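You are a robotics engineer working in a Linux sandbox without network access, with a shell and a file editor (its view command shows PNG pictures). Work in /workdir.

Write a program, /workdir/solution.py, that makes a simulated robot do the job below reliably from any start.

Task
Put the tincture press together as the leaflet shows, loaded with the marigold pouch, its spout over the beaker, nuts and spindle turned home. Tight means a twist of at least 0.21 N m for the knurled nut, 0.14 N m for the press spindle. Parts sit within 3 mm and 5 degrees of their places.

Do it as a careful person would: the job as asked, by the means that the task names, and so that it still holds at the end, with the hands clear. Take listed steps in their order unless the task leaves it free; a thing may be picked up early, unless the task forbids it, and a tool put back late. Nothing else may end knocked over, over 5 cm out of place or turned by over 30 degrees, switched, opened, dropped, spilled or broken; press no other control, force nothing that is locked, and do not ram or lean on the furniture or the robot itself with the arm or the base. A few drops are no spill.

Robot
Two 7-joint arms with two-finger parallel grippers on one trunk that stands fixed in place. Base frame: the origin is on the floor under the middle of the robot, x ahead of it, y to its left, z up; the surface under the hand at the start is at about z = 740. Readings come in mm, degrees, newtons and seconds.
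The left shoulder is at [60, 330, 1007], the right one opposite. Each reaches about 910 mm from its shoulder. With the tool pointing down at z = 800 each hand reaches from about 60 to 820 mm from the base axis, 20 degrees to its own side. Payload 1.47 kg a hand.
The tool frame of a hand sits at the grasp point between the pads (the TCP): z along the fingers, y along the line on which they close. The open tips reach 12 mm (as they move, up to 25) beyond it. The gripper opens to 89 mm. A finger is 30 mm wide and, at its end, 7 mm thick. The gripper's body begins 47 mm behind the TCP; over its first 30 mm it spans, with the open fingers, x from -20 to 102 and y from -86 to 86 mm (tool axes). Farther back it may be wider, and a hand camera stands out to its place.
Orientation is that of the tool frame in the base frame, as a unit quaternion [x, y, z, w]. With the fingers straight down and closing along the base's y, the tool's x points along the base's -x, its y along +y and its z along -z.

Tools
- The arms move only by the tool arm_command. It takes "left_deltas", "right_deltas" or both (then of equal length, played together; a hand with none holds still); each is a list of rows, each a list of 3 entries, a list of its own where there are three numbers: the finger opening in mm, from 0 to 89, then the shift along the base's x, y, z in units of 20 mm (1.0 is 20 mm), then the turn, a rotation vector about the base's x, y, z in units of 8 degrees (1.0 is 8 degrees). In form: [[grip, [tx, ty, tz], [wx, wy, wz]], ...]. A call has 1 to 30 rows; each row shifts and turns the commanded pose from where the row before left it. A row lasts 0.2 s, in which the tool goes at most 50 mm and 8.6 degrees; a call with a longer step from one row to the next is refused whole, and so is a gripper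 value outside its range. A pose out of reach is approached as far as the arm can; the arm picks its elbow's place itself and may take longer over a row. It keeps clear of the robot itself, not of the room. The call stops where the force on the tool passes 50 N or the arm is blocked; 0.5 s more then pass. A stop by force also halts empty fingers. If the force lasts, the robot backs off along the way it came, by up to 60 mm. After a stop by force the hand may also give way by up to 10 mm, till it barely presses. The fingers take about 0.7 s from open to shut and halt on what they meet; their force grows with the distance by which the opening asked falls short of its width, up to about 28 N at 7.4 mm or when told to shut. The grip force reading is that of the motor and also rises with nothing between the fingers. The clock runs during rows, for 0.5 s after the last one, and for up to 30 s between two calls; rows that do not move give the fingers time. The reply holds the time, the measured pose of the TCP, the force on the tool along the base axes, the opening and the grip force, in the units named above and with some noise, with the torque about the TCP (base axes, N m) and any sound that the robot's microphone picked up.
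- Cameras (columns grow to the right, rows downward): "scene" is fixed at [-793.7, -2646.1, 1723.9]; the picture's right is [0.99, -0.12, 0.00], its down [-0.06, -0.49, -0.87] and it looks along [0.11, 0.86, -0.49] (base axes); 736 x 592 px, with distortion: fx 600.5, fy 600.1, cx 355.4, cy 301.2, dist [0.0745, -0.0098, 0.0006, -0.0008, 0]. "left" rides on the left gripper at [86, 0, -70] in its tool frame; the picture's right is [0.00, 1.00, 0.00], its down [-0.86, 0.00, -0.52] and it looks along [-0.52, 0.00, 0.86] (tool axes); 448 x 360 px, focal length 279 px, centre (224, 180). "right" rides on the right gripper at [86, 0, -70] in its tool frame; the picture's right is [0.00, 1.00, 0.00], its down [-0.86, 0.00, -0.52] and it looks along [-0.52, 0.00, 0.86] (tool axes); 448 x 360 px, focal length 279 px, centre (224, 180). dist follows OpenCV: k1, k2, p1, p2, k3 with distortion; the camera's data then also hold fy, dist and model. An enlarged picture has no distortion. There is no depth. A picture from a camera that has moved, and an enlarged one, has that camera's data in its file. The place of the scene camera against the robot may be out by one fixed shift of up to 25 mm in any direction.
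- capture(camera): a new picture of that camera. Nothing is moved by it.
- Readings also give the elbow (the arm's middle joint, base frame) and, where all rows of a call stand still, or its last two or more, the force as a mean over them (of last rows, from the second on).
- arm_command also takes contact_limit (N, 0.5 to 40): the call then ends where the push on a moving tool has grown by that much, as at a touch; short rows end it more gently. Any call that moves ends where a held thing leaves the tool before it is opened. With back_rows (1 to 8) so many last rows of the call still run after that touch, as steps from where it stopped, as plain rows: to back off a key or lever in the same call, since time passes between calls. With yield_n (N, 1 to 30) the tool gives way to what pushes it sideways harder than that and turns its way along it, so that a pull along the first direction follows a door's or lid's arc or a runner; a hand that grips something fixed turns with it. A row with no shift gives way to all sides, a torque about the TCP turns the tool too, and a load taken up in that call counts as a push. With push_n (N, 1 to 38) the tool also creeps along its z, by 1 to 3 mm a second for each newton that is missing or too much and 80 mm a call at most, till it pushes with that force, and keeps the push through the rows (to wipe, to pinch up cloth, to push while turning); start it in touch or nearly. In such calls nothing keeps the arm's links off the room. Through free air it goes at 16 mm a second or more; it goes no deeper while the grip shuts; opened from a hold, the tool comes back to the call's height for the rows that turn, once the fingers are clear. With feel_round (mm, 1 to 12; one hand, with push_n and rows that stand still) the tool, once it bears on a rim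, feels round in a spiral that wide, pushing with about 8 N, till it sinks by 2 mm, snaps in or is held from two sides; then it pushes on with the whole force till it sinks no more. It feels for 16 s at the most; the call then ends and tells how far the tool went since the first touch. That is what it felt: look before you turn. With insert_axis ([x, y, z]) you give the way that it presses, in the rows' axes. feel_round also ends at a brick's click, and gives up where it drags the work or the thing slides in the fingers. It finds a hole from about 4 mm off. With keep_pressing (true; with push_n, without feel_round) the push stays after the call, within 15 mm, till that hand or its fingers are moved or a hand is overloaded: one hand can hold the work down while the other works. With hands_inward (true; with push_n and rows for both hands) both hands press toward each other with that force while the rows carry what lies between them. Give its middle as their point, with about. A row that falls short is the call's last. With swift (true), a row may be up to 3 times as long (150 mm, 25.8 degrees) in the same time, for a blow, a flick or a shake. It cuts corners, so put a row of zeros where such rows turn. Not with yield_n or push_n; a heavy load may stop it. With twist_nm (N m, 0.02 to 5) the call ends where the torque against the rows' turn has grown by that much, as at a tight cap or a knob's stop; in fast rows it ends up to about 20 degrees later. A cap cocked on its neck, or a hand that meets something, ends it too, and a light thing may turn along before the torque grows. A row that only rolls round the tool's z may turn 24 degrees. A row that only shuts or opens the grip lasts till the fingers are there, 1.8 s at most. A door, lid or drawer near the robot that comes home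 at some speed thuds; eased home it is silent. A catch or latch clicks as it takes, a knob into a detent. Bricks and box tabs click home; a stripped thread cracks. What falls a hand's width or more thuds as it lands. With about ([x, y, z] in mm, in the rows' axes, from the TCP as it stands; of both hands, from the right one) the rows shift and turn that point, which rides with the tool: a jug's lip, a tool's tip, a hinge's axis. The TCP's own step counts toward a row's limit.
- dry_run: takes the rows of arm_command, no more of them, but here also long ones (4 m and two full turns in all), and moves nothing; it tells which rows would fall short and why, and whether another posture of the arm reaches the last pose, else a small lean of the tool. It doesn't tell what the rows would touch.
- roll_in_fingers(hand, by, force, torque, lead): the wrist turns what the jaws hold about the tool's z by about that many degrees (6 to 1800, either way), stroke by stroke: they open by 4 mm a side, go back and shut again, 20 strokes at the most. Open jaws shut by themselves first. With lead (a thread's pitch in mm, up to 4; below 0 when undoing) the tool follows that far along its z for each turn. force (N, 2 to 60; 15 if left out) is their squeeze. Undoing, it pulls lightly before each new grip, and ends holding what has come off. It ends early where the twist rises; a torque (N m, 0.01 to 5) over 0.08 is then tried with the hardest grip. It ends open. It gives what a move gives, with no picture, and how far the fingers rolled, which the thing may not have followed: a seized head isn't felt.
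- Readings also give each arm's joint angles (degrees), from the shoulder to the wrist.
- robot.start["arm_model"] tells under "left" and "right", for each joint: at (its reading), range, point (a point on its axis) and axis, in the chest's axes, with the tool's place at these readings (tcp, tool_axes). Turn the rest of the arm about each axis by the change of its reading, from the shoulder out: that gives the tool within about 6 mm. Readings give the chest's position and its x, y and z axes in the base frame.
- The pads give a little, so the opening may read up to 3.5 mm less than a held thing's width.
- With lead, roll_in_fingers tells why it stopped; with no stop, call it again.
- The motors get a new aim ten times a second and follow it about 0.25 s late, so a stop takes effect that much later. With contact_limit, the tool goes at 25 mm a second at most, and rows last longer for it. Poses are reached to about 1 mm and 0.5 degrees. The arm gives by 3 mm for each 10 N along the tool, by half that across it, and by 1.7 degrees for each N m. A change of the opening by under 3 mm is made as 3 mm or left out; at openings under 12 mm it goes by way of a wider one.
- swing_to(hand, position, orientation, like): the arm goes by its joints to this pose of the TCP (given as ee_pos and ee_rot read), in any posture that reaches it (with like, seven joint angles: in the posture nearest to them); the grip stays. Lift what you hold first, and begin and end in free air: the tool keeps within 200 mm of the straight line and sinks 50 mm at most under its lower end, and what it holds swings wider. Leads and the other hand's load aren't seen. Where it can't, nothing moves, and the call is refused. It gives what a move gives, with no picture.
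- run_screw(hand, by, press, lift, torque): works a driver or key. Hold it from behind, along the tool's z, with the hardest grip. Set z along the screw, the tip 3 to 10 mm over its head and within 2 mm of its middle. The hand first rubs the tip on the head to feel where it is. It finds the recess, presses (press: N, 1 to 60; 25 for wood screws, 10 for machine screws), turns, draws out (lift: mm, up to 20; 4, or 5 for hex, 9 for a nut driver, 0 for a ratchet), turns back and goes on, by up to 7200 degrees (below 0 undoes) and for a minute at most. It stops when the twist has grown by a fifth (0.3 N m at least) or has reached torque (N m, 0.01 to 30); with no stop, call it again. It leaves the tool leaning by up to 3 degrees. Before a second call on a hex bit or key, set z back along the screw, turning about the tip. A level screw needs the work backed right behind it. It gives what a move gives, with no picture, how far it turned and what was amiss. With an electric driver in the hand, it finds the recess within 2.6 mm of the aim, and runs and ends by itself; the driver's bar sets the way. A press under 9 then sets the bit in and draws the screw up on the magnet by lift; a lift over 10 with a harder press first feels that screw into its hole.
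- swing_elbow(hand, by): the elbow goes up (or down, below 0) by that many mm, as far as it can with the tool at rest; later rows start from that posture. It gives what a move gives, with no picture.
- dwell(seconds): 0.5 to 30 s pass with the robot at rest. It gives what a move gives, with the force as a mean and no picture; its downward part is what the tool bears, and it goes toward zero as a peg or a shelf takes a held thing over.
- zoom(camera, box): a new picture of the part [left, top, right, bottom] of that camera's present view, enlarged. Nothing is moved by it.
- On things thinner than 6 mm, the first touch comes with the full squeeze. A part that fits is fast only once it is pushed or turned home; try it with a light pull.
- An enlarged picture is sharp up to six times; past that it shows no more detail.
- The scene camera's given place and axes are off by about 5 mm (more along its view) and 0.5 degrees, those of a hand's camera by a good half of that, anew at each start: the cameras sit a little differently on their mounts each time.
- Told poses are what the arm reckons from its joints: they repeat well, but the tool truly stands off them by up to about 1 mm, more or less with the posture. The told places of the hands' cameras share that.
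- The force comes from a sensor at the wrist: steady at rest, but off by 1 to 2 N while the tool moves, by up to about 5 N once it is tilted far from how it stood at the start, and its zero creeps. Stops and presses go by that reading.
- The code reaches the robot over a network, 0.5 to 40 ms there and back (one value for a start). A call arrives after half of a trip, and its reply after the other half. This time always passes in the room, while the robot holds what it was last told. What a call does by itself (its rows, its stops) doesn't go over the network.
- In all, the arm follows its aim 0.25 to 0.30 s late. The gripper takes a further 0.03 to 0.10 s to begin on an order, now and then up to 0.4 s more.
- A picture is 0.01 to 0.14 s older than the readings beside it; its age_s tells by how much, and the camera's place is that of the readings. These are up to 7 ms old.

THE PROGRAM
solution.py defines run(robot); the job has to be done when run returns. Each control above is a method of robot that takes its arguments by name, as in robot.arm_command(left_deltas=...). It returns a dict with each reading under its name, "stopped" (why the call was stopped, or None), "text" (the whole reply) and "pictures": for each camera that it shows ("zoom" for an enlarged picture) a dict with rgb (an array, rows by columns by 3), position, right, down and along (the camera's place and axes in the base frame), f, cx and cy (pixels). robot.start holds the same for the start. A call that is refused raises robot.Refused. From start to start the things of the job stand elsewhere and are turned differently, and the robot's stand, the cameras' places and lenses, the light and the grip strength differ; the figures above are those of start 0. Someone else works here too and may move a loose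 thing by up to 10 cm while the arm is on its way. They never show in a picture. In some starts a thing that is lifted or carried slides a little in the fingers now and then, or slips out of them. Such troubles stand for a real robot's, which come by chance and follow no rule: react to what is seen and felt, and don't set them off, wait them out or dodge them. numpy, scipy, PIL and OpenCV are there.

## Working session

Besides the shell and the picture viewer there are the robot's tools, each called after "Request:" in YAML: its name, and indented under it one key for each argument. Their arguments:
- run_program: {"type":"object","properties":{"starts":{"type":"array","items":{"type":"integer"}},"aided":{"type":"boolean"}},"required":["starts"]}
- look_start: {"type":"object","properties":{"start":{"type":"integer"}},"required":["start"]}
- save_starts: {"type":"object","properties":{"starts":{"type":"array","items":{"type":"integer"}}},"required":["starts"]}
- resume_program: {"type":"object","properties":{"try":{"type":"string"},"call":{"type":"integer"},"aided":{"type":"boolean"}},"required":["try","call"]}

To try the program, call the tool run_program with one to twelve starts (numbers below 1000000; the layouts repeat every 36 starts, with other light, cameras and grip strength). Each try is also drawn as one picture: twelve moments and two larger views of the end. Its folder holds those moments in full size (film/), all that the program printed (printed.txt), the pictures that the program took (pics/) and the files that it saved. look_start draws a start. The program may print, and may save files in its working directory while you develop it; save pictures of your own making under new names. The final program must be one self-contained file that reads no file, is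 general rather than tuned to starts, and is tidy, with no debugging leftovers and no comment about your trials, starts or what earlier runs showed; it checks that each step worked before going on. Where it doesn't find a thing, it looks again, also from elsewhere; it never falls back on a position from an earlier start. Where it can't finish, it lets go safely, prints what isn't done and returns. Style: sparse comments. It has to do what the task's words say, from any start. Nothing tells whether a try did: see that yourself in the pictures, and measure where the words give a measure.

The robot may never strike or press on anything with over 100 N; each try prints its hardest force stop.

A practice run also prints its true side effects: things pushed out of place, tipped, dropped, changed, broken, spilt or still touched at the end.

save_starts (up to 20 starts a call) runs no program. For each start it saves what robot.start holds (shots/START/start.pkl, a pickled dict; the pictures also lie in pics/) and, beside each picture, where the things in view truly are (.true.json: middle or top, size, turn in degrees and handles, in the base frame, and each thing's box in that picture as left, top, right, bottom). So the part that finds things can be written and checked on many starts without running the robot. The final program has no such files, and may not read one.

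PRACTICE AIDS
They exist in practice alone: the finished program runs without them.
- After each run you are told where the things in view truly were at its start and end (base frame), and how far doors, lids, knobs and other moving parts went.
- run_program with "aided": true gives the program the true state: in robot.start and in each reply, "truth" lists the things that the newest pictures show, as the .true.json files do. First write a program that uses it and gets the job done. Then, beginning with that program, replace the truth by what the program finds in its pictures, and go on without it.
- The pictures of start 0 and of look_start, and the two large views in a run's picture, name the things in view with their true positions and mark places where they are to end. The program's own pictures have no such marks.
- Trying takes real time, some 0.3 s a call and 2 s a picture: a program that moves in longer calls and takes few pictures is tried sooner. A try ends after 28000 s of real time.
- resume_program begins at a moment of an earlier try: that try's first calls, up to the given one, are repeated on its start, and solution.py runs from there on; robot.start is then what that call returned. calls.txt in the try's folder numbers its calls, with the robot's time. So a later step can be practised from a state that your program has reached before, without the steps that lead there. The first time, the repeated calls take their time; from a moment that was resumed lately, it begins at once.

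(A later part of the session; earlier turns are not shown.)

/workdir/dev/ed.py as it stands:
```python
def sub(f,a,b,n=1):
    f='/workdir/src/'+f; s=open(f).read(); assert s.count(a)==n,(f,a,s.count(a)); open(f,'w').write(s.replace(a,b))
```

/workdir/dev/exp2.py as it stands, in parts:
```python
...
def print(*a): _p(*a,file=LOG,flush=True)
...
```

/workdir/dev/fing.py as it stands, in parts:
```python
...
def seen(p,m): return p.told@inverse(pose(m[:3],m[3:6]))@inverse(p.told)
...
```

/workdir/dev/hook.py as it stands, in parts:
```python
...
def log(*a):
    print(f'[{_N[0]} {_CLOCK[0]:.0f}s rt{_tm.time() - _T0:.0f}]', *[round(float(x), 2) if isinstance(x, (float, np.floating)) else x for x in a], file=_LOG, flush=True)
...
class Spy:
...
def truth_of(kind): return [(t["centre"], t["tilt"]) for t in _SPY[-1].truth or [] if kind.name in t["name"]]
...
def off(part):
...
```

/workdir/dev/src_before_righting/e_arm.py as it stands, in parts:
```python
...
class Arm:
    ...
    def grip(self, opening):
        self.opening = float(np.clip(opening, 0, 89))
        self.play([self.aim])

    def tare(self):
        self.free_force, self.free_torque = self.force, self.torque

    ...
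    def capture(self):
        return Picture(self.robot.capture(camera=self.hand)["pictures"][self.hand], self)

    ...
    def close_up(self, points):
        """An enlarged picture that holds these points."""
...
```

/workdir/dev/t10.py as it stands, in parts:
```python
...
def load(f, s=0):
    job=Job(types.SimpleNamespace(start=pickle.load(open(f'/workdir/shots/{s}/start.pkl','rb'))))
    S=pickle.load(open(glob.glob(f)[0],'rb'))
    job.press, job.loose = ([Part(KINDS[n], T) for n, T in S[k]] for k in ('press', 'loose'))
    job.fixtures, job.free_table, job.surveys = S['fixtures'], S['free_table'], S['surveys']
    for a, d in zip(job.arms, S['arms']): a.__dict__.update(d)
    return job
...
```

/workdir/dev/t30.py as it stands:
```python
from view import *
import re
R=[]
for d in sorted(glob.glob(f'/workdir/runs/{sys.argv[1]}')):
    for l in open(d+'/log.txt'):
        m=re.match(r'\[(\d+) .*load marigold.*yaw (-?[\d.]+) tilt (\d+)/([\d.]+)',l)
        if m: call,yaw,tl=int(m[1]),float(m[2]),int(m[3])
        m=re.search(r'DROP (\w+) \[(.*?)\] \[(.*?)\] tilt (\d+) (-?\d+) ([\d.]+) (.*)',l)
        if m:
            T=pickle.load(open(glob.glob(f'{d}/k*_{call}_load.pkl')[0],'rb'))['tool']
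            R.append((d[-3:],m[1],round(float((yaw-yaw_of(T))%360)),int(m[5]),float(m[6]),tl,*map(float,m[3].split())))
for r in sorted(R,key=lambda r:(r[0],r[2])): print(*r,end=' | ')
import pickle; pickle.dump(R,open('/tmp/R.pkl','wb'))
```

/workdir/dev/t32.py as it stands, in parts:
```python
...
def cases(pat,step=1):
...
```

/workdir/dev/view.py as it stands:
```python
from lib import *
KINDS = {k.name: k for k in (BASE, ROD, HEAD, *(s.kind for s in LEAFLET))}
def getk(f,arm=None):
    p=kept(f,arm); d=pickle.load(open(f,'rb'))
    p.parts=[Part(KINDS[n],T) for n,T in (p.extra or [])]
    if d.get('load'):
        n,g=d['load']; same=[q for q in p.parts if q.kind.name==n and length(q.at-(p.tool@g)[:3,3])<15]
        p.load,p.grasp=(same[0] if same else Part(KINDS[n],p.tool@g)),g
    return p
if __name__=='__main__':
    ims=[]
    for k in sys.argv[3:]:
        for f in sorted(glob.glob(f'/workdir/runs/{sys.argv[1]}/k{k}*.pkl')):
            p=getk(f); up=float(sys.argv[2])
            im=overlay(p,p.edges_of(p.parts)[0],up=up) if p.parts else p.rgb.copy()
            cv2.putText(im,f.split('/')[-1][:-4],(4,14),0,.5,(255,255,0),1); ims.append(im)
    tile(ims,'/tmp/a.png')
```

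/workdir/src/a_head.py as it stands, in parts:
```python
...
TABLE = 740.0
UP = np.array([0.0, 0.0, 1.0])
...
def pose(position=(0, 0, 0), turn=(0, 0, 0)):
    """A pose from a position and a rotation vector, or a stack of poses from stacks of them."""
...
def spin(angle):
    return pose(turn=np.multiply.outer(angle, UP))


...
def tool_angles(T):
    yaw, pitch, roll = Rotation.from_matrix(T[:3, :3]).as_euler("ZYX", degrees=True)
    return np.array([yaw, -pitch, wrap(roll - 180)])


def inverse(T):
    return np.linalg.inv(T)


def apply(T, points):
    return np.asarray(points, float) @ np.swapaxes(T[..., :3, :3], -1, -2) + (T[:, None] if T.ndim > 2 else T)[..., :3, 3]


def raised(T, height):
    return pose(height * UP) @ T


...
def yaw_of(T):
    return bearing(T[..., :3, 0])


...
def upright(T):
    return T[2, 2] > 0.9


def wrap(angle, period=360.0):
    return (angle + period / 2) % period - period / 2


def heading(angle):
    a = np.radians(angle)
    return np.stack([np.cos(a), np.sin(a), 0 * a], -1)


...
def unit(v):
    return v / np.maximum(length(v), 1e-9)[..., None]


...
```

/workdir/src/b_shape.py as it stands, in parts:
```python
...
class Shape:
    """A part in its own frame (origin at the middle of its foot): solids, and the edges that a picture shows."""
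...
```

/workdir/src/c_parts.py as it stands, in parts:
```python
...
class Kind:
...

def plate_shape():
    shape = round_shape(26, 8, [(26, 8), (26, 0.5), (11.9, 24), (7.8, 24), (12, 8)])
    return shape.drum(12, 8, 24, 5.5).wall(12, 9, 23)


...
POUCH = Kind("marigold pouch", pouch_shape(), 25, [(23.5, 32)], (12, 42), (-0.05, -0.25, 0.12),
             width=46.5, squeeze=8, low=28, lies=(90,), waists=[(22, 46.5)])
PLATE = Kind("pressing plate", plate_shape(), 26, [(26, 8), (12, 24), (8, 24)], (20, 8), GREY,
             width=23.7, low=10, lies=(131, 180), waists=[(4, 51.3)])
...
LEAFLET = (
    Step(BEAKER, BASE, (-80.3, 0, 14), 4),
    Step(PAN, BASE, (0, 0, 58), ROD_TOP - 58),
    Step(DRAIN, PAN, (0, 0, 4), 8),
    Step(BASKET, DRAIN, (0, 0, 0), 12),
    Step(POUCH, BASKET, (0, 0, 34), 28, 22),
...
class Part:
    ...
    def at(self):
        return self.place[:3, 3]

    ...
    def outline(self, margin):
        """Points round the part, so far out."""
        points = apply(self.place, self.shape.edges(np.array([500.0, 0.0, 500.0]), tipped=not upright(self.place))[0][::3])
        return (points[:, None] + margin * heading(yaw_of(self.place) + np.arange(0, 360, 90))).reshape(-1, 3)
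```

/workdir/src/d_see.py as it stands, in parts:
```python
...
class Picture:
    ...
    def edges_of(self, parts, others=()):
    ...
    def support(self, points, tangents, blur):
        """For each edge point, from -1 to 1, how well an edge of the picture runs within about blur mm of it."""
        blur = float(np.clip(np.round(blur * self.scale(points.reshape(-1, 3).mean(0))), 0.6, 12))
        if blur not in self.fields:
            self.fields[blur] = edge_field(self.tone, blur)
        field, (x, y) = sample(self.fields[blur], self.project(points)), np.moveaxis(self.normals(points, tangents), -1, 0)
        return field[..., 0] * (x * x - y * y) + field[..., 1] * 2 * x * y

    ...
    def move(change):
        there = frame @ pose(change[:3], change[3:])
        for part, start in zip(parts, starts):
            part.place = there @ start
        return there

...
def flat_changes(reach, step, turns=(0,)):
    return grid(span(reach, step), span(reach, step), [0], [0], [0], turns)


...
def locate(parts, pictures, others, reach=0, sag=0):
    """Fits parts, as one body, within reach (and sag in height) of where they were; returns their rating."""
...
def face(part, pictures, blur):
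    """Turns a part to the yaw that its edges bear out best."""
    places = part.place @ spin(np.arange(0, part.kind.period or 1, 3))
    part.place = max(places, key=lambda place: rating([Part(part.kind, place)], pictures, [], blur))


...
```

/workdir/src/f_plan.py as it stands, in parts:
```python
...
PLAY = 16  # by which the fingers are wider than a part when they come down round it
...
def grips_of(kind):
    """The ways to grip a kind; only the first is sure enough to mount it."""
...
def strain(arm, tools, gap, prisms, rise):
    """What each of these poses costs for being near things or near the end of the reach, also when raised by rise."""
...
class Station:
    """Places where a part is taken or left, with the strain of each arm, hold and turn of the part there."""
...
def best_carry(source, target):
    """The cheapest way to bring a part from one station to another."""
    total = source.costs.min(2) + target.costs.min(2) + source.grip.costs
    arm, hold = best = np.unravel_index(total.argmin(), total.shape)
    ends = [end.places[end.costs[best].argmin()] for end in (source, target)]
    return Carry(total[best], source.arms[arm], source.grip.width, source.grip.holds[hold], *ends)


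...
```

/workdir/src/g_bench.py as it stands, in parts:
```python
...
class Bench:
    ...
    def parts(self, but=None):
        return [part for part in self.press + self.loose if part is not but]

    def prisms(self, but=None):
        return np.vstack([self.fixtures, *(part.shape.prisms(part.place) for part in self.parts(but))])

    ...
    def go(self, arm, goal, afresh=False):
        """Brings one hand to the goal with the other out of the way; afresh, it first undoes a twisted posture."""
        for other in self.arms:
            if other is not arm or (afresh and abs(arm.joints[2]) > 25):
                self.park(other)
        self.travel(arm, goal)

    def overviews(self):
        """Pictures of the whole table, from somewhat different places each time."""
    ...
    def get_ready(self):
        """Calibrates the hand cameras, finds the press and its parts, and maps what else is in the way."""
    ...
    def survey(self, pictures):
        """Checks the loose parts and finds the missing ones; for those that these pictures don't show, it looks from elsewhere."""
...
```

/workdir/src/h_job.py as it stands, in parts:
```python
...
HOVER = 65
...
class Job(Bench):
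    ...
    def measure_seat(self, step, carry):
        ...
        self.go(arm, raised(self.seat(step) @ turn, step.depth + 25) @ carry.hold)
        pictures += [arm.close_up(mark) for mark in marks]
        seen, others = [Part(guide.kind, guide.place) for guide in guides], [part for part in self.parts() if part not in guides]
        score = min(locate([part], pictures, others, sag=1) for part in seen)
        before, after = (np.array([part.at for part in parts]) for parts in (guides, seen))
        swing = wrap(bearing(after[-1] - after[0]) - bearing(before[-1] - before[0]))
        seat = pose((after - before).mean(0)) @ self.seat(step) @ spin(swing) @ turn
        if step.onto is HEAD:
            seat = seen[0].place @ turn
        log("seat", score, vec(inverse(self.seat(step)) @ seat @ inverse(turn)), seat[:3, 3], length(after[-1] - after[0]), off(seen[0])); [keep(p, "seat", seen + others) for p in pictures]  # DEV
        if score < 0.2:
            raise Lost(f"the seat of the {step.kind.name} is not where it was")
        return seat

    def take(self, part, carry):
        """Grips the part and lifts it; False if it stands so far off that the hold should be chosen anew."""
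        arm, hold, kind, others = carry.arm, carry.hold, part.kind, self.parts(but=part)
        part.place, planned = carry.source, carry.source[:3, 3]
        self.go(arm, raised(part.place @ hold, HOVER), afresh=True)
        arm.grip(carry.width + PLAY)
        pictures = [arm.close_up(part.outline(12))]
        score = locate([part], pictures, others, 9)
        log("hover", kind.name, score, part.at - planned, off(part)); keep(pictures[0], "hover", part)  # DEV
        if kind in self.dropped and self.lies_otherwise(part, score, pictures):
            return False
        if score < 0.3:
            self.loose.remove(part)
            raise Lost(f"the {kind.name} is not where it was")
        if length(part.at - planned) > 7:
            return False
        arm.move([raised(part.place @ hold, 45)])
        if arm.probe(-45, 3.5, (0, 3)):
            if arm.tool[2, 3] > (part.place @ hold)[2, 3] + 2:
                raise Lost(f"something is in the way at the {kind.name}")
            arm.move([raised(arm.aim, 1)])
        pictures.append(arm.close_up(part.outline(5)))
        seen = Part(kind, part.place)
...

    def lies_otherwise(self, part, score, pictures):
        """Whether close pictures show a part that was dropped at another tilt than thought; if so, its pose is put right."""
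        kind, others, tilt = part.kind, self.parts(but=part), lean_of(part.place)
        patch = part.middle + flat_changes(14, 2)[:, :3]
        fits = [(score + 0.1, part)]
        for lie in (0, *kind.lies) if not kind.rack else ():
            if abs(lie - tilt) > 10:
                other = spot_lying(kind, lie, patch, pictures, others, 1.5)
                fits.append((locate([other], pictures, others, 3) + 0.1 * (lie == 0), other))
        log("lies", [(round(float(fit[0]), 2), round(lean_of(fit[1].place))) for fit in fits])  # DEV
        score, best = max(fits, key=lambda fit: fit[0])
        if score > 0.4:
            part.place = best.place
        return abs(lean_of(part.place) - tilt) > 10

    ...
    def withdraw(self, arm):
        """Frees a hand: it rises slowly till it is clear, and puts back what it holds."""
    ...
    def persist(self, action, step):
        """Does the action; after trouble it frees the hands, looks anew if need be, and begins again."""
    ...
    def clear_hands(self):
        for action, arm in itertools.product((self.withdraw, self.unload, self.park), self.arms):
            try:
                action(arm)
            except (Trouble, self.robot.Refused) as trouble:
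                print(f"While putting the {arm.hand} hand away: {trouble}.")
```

View /tmp/a.png

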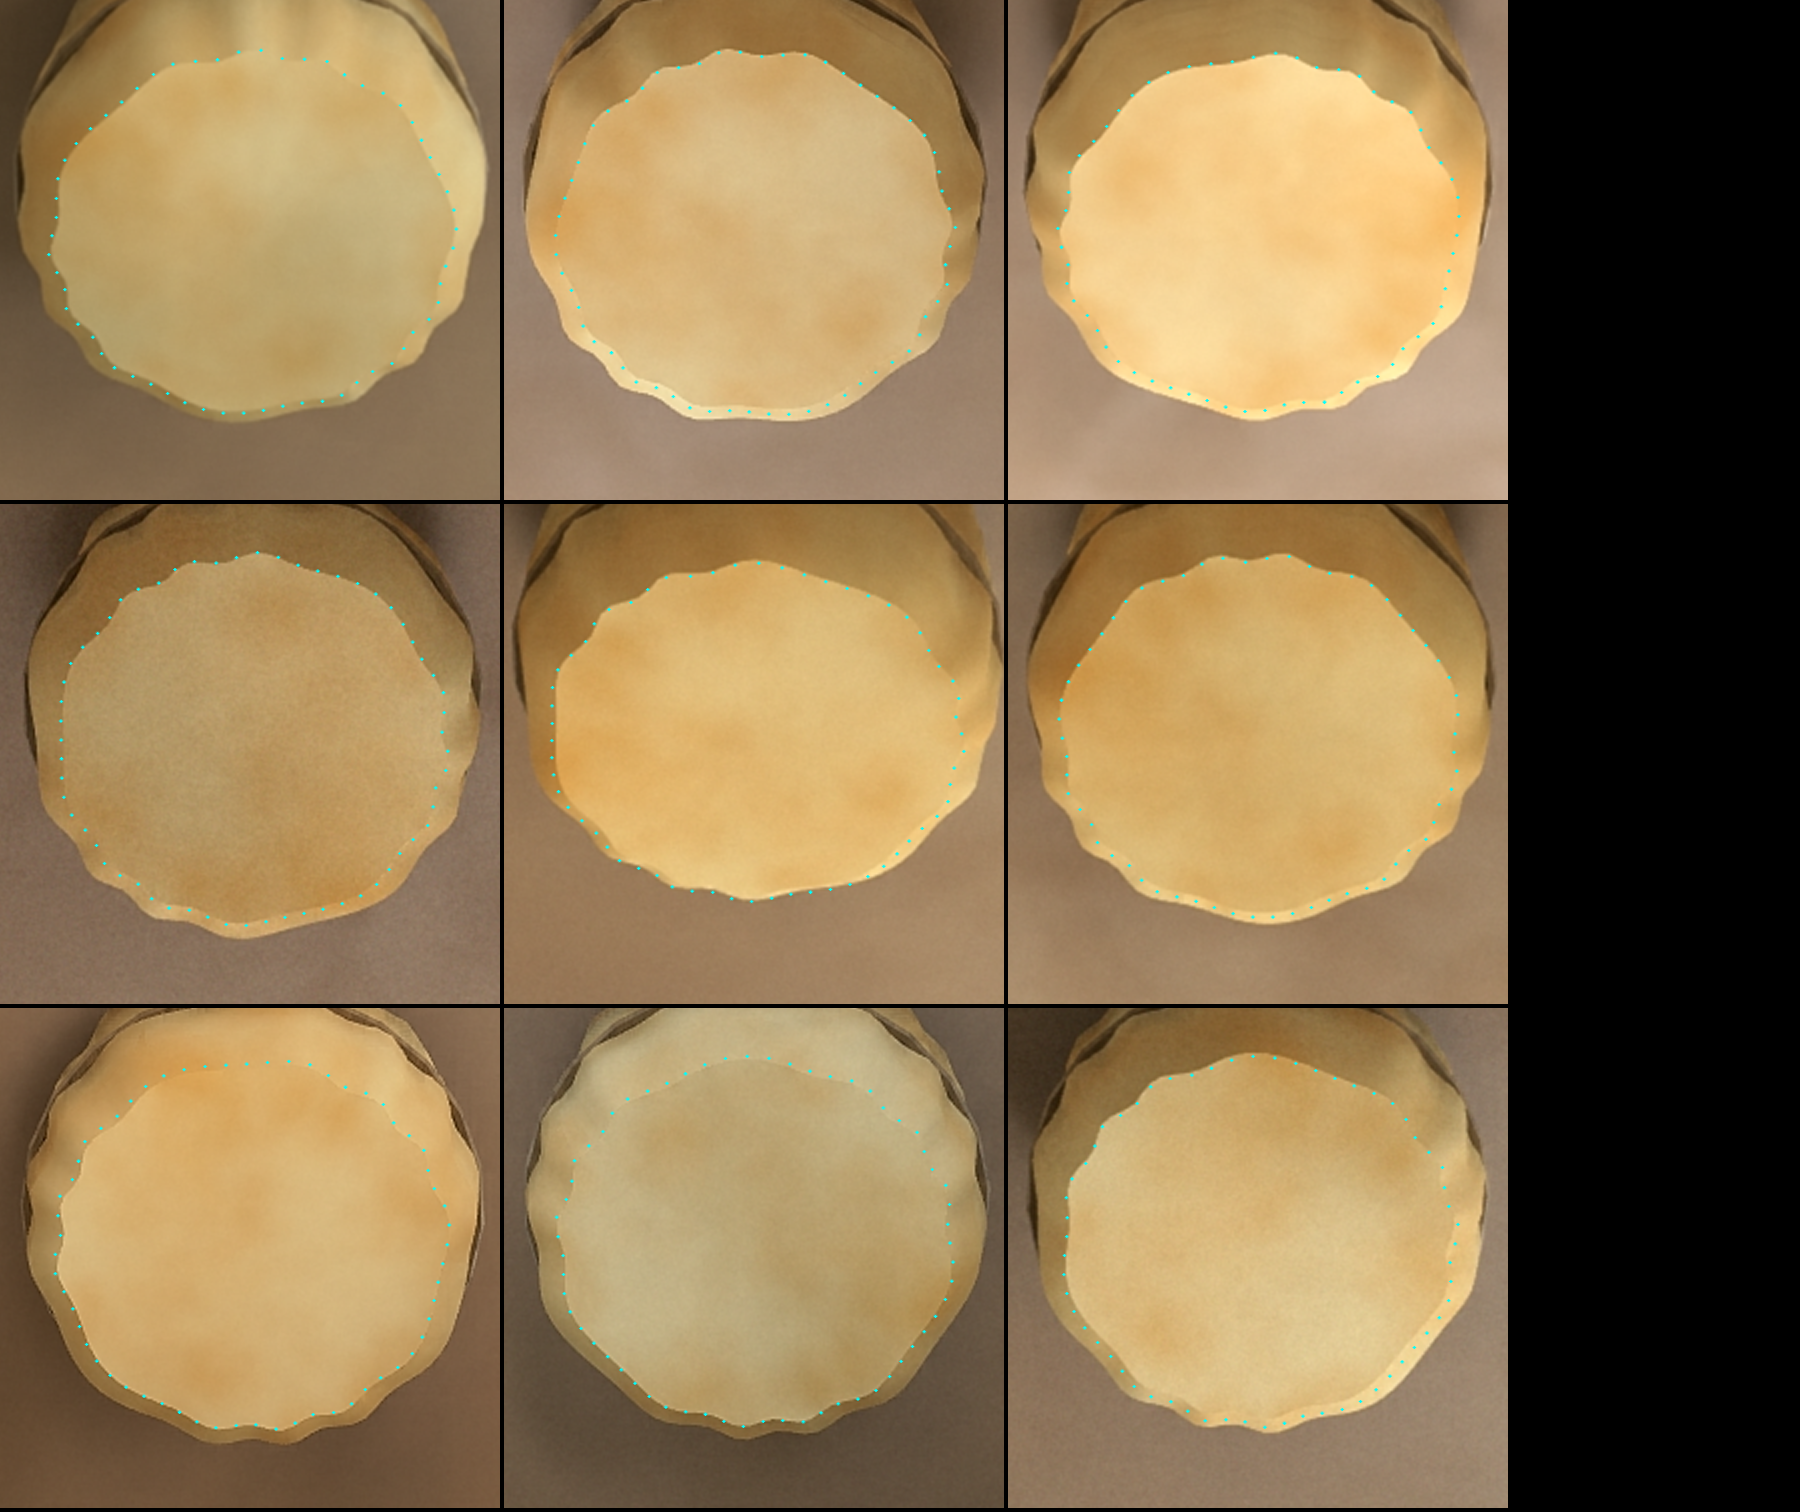

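```bash
cd /workdir/dev && cat > t34.py <<'EOF'
from t32 import *
import time
def folds_shape():
    shape, angles = Shape(), np.arange(0, 360, 3)
    a = np.radians(angles)
    points = (19.8 + 0.39 * np.sin(13 * a + 2.23 + 1.98 * np.sin(3 * a + 4.7)))[:, None] * heading(angles) + 42.3 * UP
    shape.curves.append((points, unit(np.roll(points, -1, 0) - np.roll(points, 1, 0))))
    return shape
FOLDS=Kind('folds',folds_shape(),period=360)
E=[]
for d,p,part,yaw in cases(sys.argv[1],int(sys.argv[2])):
    t=time.time()
    ch=flat_changes(0.6,0.2,np.arange(0,360,2)); fr=pose(part.at); M=fr@pose(ch[:,:3],ch[:,3:])@inverse(fr)
    f=Part(FOLDS,fr); pts,tan=p.edges_of([f],[])
    c=p.support(apply(M,pts),tan@np.swapaxes(M[:,:3,:3],1,2),float(sys.argv[3])).mean(1)
    b=c.argmax(); far=np.abs(wrap(ch[:,5]-ch[b,5]))>12
    E.append((wrap(ch[b,5]-yaw),c[b],c[b]-c[far].max()))
    if len(sys.argv)>4: print(d[-12:],np.round(E[-1],2),ch[b,:2],round(time.time()-t,2))
E=np.array(E); print((np.abs(E[:,0])>5).sum(),len(E),np.percentile(E[:,2],[0,10,50]).round(3))
EOF
python t34.py "04[234]*" 2 0.15 v | tail -30;  python t34.py "04[234]*" 1 0.15; python t34.py "04[234]*" 1 0.25
```

```text
/044_start23 [0.   0.57 0.02] [-0.6 -0.4] 0.15
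/044_start23 [-1.    0.56  0.04] [0.4 0.2] 0.15
/044_start23 [1.   0.57 0.03] [-0.2  0. ] 0.15
/044_start23 [-1.    0.57  0.04] [0.2 0. ] 0.15
/044_start23 [1.   0.6  0.03] [-0.2 -0.2] 0.15
/044_start25 [0.   0.75 0.02] [0. 0.] 0.15
/044_start25 [0.   0.75 0.02] [0. 0.] 0.15
/044_start25 [1.   0.73 0.02] [0. 0.] 0.15
/044_start25 [0.   0.76 0.02] [0. 0.] 0.14
/044_start25 [1.   0.76 0.02] [ 0.  -0.2] 0.15
/044_start25 [0.   0.75 0.01] [-0.4  0.2] 0.15
/044_start25 [1.   0.75 0.02] [0. 0.] 0.14
/044_start25 [0.   0.76 0.02] [-0.2  0. ] 0.15
/044_start25 [1.   0.71 0.02] [-0.2  0.2] 0.15
/044_start25 [0.   0.76 0.02] [0.2 0.2] 0.15
/044_start25 [1.   0.71 0.01] [-0.2  0.2] 0.14
/044_start25 [0.   0.78 0.02] [-0.2  0.2] 0.15
/044_start26 [0.   0.76 0.03] [0.2 0. ] 0.15
/044_start26 [-1.    0.66  0.02] [0.2 0. ] 0.22
/044_start26 [1.   0.75 0.03] [0.2 0. ] 0.15
/044_start26 [0.   0.74 0.03] [0.2 0. ] 0.16
/044_start26 [0.   0.75 0.01] [0.2 0. ] 0.16
/044_start26 [1.   0.74 0.03] [0.2 0. ] 0.15
/044_start26 [1.   0.67 0.02] [0.2 0. ] 0.15
/044_start26 [-1.    0.66  0.02] [ 0.  -0.2] 0.15
/044_start26 [-1.    0.67  0.02] [ 0.2 -0.2] 0.15
/044_start26 [0.   0.73 0.03] [0.2 0. ] 0.15
/044_start26 [0.   0.69 0.02] [0.2 0. ] 0.15
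/044_start26 [0.   0.76 0.02] [0. 0.] 0.17
0 75 [0.   0.01 0.02]
1 165 [0.   0.01 0.02]
1 165 [0.   0.01 0.02]
```

```bash
cd /workdir/dev && cat > t36.py <<'EOF'
from t32 import *
def folds_shape():
    shape, angles = Shape(), np.arange(0, 360, 3)
    a = np.radians(angles)
    points = (19.8 + 0.39 * np.sin(13 * a + 2.23 + 1.98 * np.sin(3 * a + 4.7)))[:, None] * heading(angles) + 42.3 * UP
    shape.curves.append((points, unit(np.roll(points, -1, 0) - np.roll(points, 1, 0))))
    return shape
FOLDS=Kind('folds',folds_shape(),period=360)
C=list(cases("04[234]*"))
for blur in (0.15,0.25,0.5):
    E=[]
    for d,p,part,yaw in C:
        f=Part(FOLDS,part.place); face(f,[p],blur); E.append(wrap(yaw_of(f.place)-yaw))
    E=np.array(E); print(blur,(np.abs(E)>5).sum(),len(E),np.abs(E[np.abs(E)<5]).max(), E[np.abs(E)>5])
EOF
python t36.py; python t30.py "044*" >/dev/null; python - <<'EOF'
import pickle
R=pickle.load(open('/tmp/R.pkl','rb'))
print(' | '.join(f"{r[2]%180}{'*' if r[2]>=180 else ''} {r[1]} t{r[3]} {r[4]} {r[7]:.1f}" for r in sorted(R,key=lambda r:r[2]%180)))
EOF
```

```text
0.15 3 165 2.0000000000000284 [113. 111. 112.]
0.25 3 165 2.0000000000000284 [113. 111. 112.]
0.5 26 165 4.0 [ 113.  111.  111.  113.  112.  113.  112. -112.  113.  113.  112.  112.  113.  112.  112.  113.  113.  112.  109.  113.  112.  112.  113.  107.  113.  112.]
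1 D t10 46.4 -0.8 | 6 E t10 46.8 -2.5 | 7 D t10 46.8 -2.2 | 10 B t5 46.8 -2.6 | 16 A t10 46.8 -4.9 | 16 A t10 46.8 -1.8 | 17 E t10 46.8 -4.1 | 18 D t10 46.8 -6.3 | 22* A t0 46.6 2.6 | 25 E t5 46.8 -0.6 | 27 B t10 46.4 0.8 | 29 D t10 46.8 0.8 | 30 C t10 46.8 1.2 | 32* E t0 47.7 -0.1 | 32 B t10 47.2 -2.0 | 36 C t10 47.2 0.0 | 36 D t5 47.7 0.0 | 39* C t0 47.7 0.0 | 41 C t10 47.7 -1.0 | 41 E t10 47.7 -0.6 | 42* C t-10 47.4 0.3 | 46 C t10 47.2 0.6 | 47 C t10 47.2 -0.7 | 48* B t0 47.4 -1.1 | 48 B t0 47.1 0.3 | 48 B t0 47.2 -0.1 | 52 A t10 46.4 -0.8 | 52 E t0 46.8 5.4 | 53* B t0 46.6 -0.1 | 55 A t0 46.5 0.3 | 55 B t10 46.4 -0.3 | 56 B t10 46.4 -0.2 | 57* E t0 46.2 1.2 | 58 D t0 46.4 -0.6 | 58 A t0 46.4 -0.1 | 59 C t0 46.5 -0.3 | 59 D t0 45.9 -0.1 | 59 A t0 46.5 -0.7 | 61* C t-10 46.2 -0.8 | 61 E t0 46.5 -0.3 | 61 E t0 46.4 -0.1 | 62* E t-10 46.2 -0.7 | 62 D t0 46.4 -0.4 | 63* D t0 46.2 0.6 | 64* B t0 46.2 0.4 | 65 E t10 46.4 -0.5 | 67 A t5 46.4 -0.4 | 67 B t0 46.4 0.3 | 69* E t0 45.9 0.1 | 69* A t0 45.9 -0.1 | 69* B t0 45.9 -0.6 | 69* C t0 46.2 -0.2 | 69 C t0 46.5 -0.3 | 69 E t0 46.4 -0.1 | 70 E t0 46.5 2.7 | 71 E t0 46.5 -0.8 | 71 A t10 46.4 0.7 | 72* B t-10 46.2 -1.1 | 72* E t0 46.5 -0.3 | 73* D t-10 46.2 -1.1 | 74 D t0 46.8 -5.7 | 78* A t-10 46.2 -0.2 | 78 D t0 46.8 1.0 | 79* D t0 46.6 0.9 | 79* D t0 46.6 -0.8 | 79 A t0 47.1 0.6 | 79 E t0 47.2 0.3 | 80* E t-10 46.7 -4.8 | 81* D t0 47.4 -0.6 | 81 E t0 47.2 0.4 | 82* D t-10 46.7 0.7 | 83 A t0 47.7 0.0 | 83 C t0 47.7 0.5 | 84* C t0 47.7 -0.6 | 84 C t0 47.7 0.0 | 85 B t0 47.7 0.0 | 86 C t0 47.7 -0.1 | 89 A t0 48.1 -0.6 | 89 B t0 48.1 0.1 | 91 C t0 48.1 0.1 | 91 D t0 48.1 0.5 | 91* C t-10 47.7 -0.1 | 92 D t5 47.7 -0.8 | 92 A t0 48.1 0.7 | 93 B t5 47.7 0.9 | 94* A t-10 47.4 0.7 | 95* B t-10 47.7 0.8 | 98* E t0 47.7 -0.6 | 99 C t5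 47.2 0.5 | 103* E t-10 46.5 0.0 | 107* B t-10 46.8 -2.5 | 107* B t-10 46.7 -3.5 | 108* D t-10 46.8 -4.9 | 108* D t-10 46.7 -3.9 | 108* B t-10 46.7 -2.6 | 110* E t-10 46.7 -2.2 | 116* C t-10 46.8 -3.8 | 117* A t-10 46.8 -2.6 | 117* D t-10 46.8 -6.2 | 117* E t-10 46.7 -4.6 | 118* B t-10 46.8 -2.4 | 118* A t-10 46.7 -1.8 | 119* D t-10 46.8 -6.7 | 119 B t-10 46.8 3.6 | 120* A t-10 46.7 -2.6 | 121* A t0 46.6 -3.1 | 123* A t0 46.8 -4.5 | 124* E t-10 46.4 -4.9 | 125* C t-10 46.4 -2.5 | 126* E t0 46.5 -4.4 | 126* A t-10 46.1 -3.6 | 126* C t-10 46.1 -2.3 | 130* B t-10 45.9 -4.6 | 131* B t-10 45.9 -2.8 | 131* B t-10 46.1 -3.2 | 132* D t-10 45.9 0.2 | 136* E t-10 45.9 -3.7 | 138* A t-10 46.5 -2.2 | 138* C t-10 46.5 -1.3 | 138* C t-10 46.5 -2.5 | 138* E t-10 46.4 -1.2 | 139* C t-10 46.5 -0.9 | 141* E t-10 46.5 -0.7 | 142* C t0 46.5 -0.6 | 144 E t5 46.5 0.3 | 146* D t-10 45.9 -1.3 | 149* D t-10 46.4 -0.9 | 151* A t-10 46.5 -1.0 | 153 D t0 46.8 4.1 | 155 D t0 46.8 0.4 | 155* A t-10 46.4 -0.8 | 157 E t0 47.1 -0.6 | 157* C t-10 46.7 -5.3 | 158* B t-10 46.7 -1.6 | 162* A t-10 47.3 -1.6 | 165 A t5 47.7 0.7 | 165* A t15 47.2 0.2 | 166* B t-10 47.6 -0.8 | 166 B t5 47.7 0.9 | 167* D t-10 47.7 -0.6 | 169* A t-10 47.7 -1.1 | 169* C t-10 47.7 -0.6 | 170 B t0 48.0 0.5 | 170 C t0 48.0 0.9 | 170 D t0 48.0 -1.8
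```

```bash
cd /workdir/dev && cat ed.py && python - <<'EOF'
from ed import sub
sub('c_parts.py','''def plate_shape():''','''def folds_shape():
    """The wavy edge of the pouch's top."""
    shape, angles = Shape(), np.radians(np.arange(0, 360, 3))
    radii = 19.8 + 0.39 * np.sin(13 * angles + 2.23 + 1.98 * np.sin(3 * angles + 4.7))
    points = radii[:, None] * heading(np.degrees(angles)) + 42.3 * UP
    shape.curves.append((points, unit(np.roll(points, -1, 0) - np.roll(points, 1, 0))))
    return shape


def plate_shape():''')
sub('c_parts.py','''PLATE = Kind(''','''FOLDS = Kind("folds of the pouch", folds_shape(), period=360)
CRESTS = np.array([40, 90, 168, 220, 270, 348])  # its turns against the hand at which both pads meet the crest of a fold
PLATE = Kind(''')
sub('h_job.py','''            return False
        arm.move([raised(part.place @ hold, 45)])
''','''            return False
        if kind is POUCH and upright(part.place):
            self.turn_to_crests(part, carry, pictures)
        arm.move([raised(part.place @ hold, 45)])
''')
sub('h_job.py','''    def lies_otherwise(''','''    def turn_to_crests(self, part, carry, pictures):
        """Turns the hold round the pouch, which springs aside when it is let go from the slope of a fold."""
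        folds = Part(FOLDS, part.place)
        face(folds, pictures, 0.2)
        places = folds.place @ spin(-CRESTS - yaw_of(carry.hold))
        costs = strain(carry.arm, places @ carry.hold, carry.width + PLAY, self.prisms(but=part), part.kind.lift)
        costs += (wrap(yaw_of(places) - yaw_of(part.place)) / 20) ** 2
        log("crests", yaw_of(folds.place), costs, off(part))  # DEV
        if np.isfinite(costs.min()):
            part.place = places[costs.argmin()]
            self.go(carry.arm, raised(part.place @ carry.hold, HOVER))

    def lies_otherwise(''')
sub('h_job.py','''            seat = seen[0].place @ turn
''','''            seat = seen[0].place @ turn
        if step.kind is POUCH:
            # It has room in the basket, which may itself stand a little off the press's axis.
            seat = pose((self.press[0].at - seat[:3, 3]) * (0.5, 0.5, 0)) @ seat
''')
EOF
cat > e11.py <<'EOF'
import traceback
LIMIT = 3300
def run(robot):
    job = Job(Spy(robot))
    try:
        job.get_ready()
        def true():
            arm.capture(); return np.array(truth_of(POUCH)[0][0]), truth_of(POUCH)[0][1]
        def steps(seq):
            for g in seq: arm.grip(g); gs.append((arm.gap, round(arm.force[2] - arm.free_force[2], 1)))
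        plans = dict(A=lambda: steps([41.5, 44.5, 47.5, 55.5]), B=lambda: steps([46.5, 49.5, 55.5]), C=lambda: steps([46.5, 55.5]), D=lambda: steps([55.5]))
        part = next(p for p in job.loose if p.kind is POUCH); home = part.at.copy()
        rng = np.random.default_rng(int(home[0]))
        for k in range(16):
            try:
                part = next(p for p in job.loose if p.kind is POUCH)
                st = Station(job.arms, POUCH, grips_of(POUCH)[0], [part.place], job.prisms(but=part)); st.costs = st.costs + rng.uniform(0, 4, st.costs.shape); carry = best_carry(st, st)
                arm = carry.arm
                if not job.take(part, carry): continue
                place = pose(home - arm.source[:3, 3]) @ arm.source
                arm.move([raised(place, 22) @ inverse(arm.grasp)])
                before, _ = true(); tool = arm.tool; seen = arm.load.at.copy(); arm.tare()
                arm.load = None; gs = []; g0 = arm.gap; name = 'ABCD'[k % 4]
                plans[name]()
                arm.move([raised(arm.aim, 50)])
                after, tilt = true()
                part.place = pose((*after[:2], TABLE)); job.loose.append(part)
                locate([part], [arm.close_up(part.outline(8))], job.parts(but=part), 3)
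                R = spin(yaw_of(tool))[:3, :3]
                log('DROP', name, ((after - before) @ R)[:2], ((part.at - seen) @ R)[:2], 'tilt', tilt, round(tool_angles(tool)[1]), g0, [(float(a), float(b)) for a, b in gs])
            except Trouble as e:
                log('TROUBLE', repr(e))
                for a in job.arms: job.withdraw(a)
                job.survey(job.overviews())
        for step in LEAFLET[:5]: job.persist(job.fit, step)
        log('AXIS', job.press[0].at, off(job.press[0]))
    except Exception:
        log('FAIL', traceback.format_exc())
    job.clear_hands()
EOF
cd .. && dev/build.sh dev/e11.py
```

```text
def sub(f,a,b,n=1):
    f='/workdir/src/'+f; s=open(f).read(); assert s.count(a)==n,(f,a,s.count(a)); open(f,'w').write(s.replace(a,b))
1982 solution.py
```

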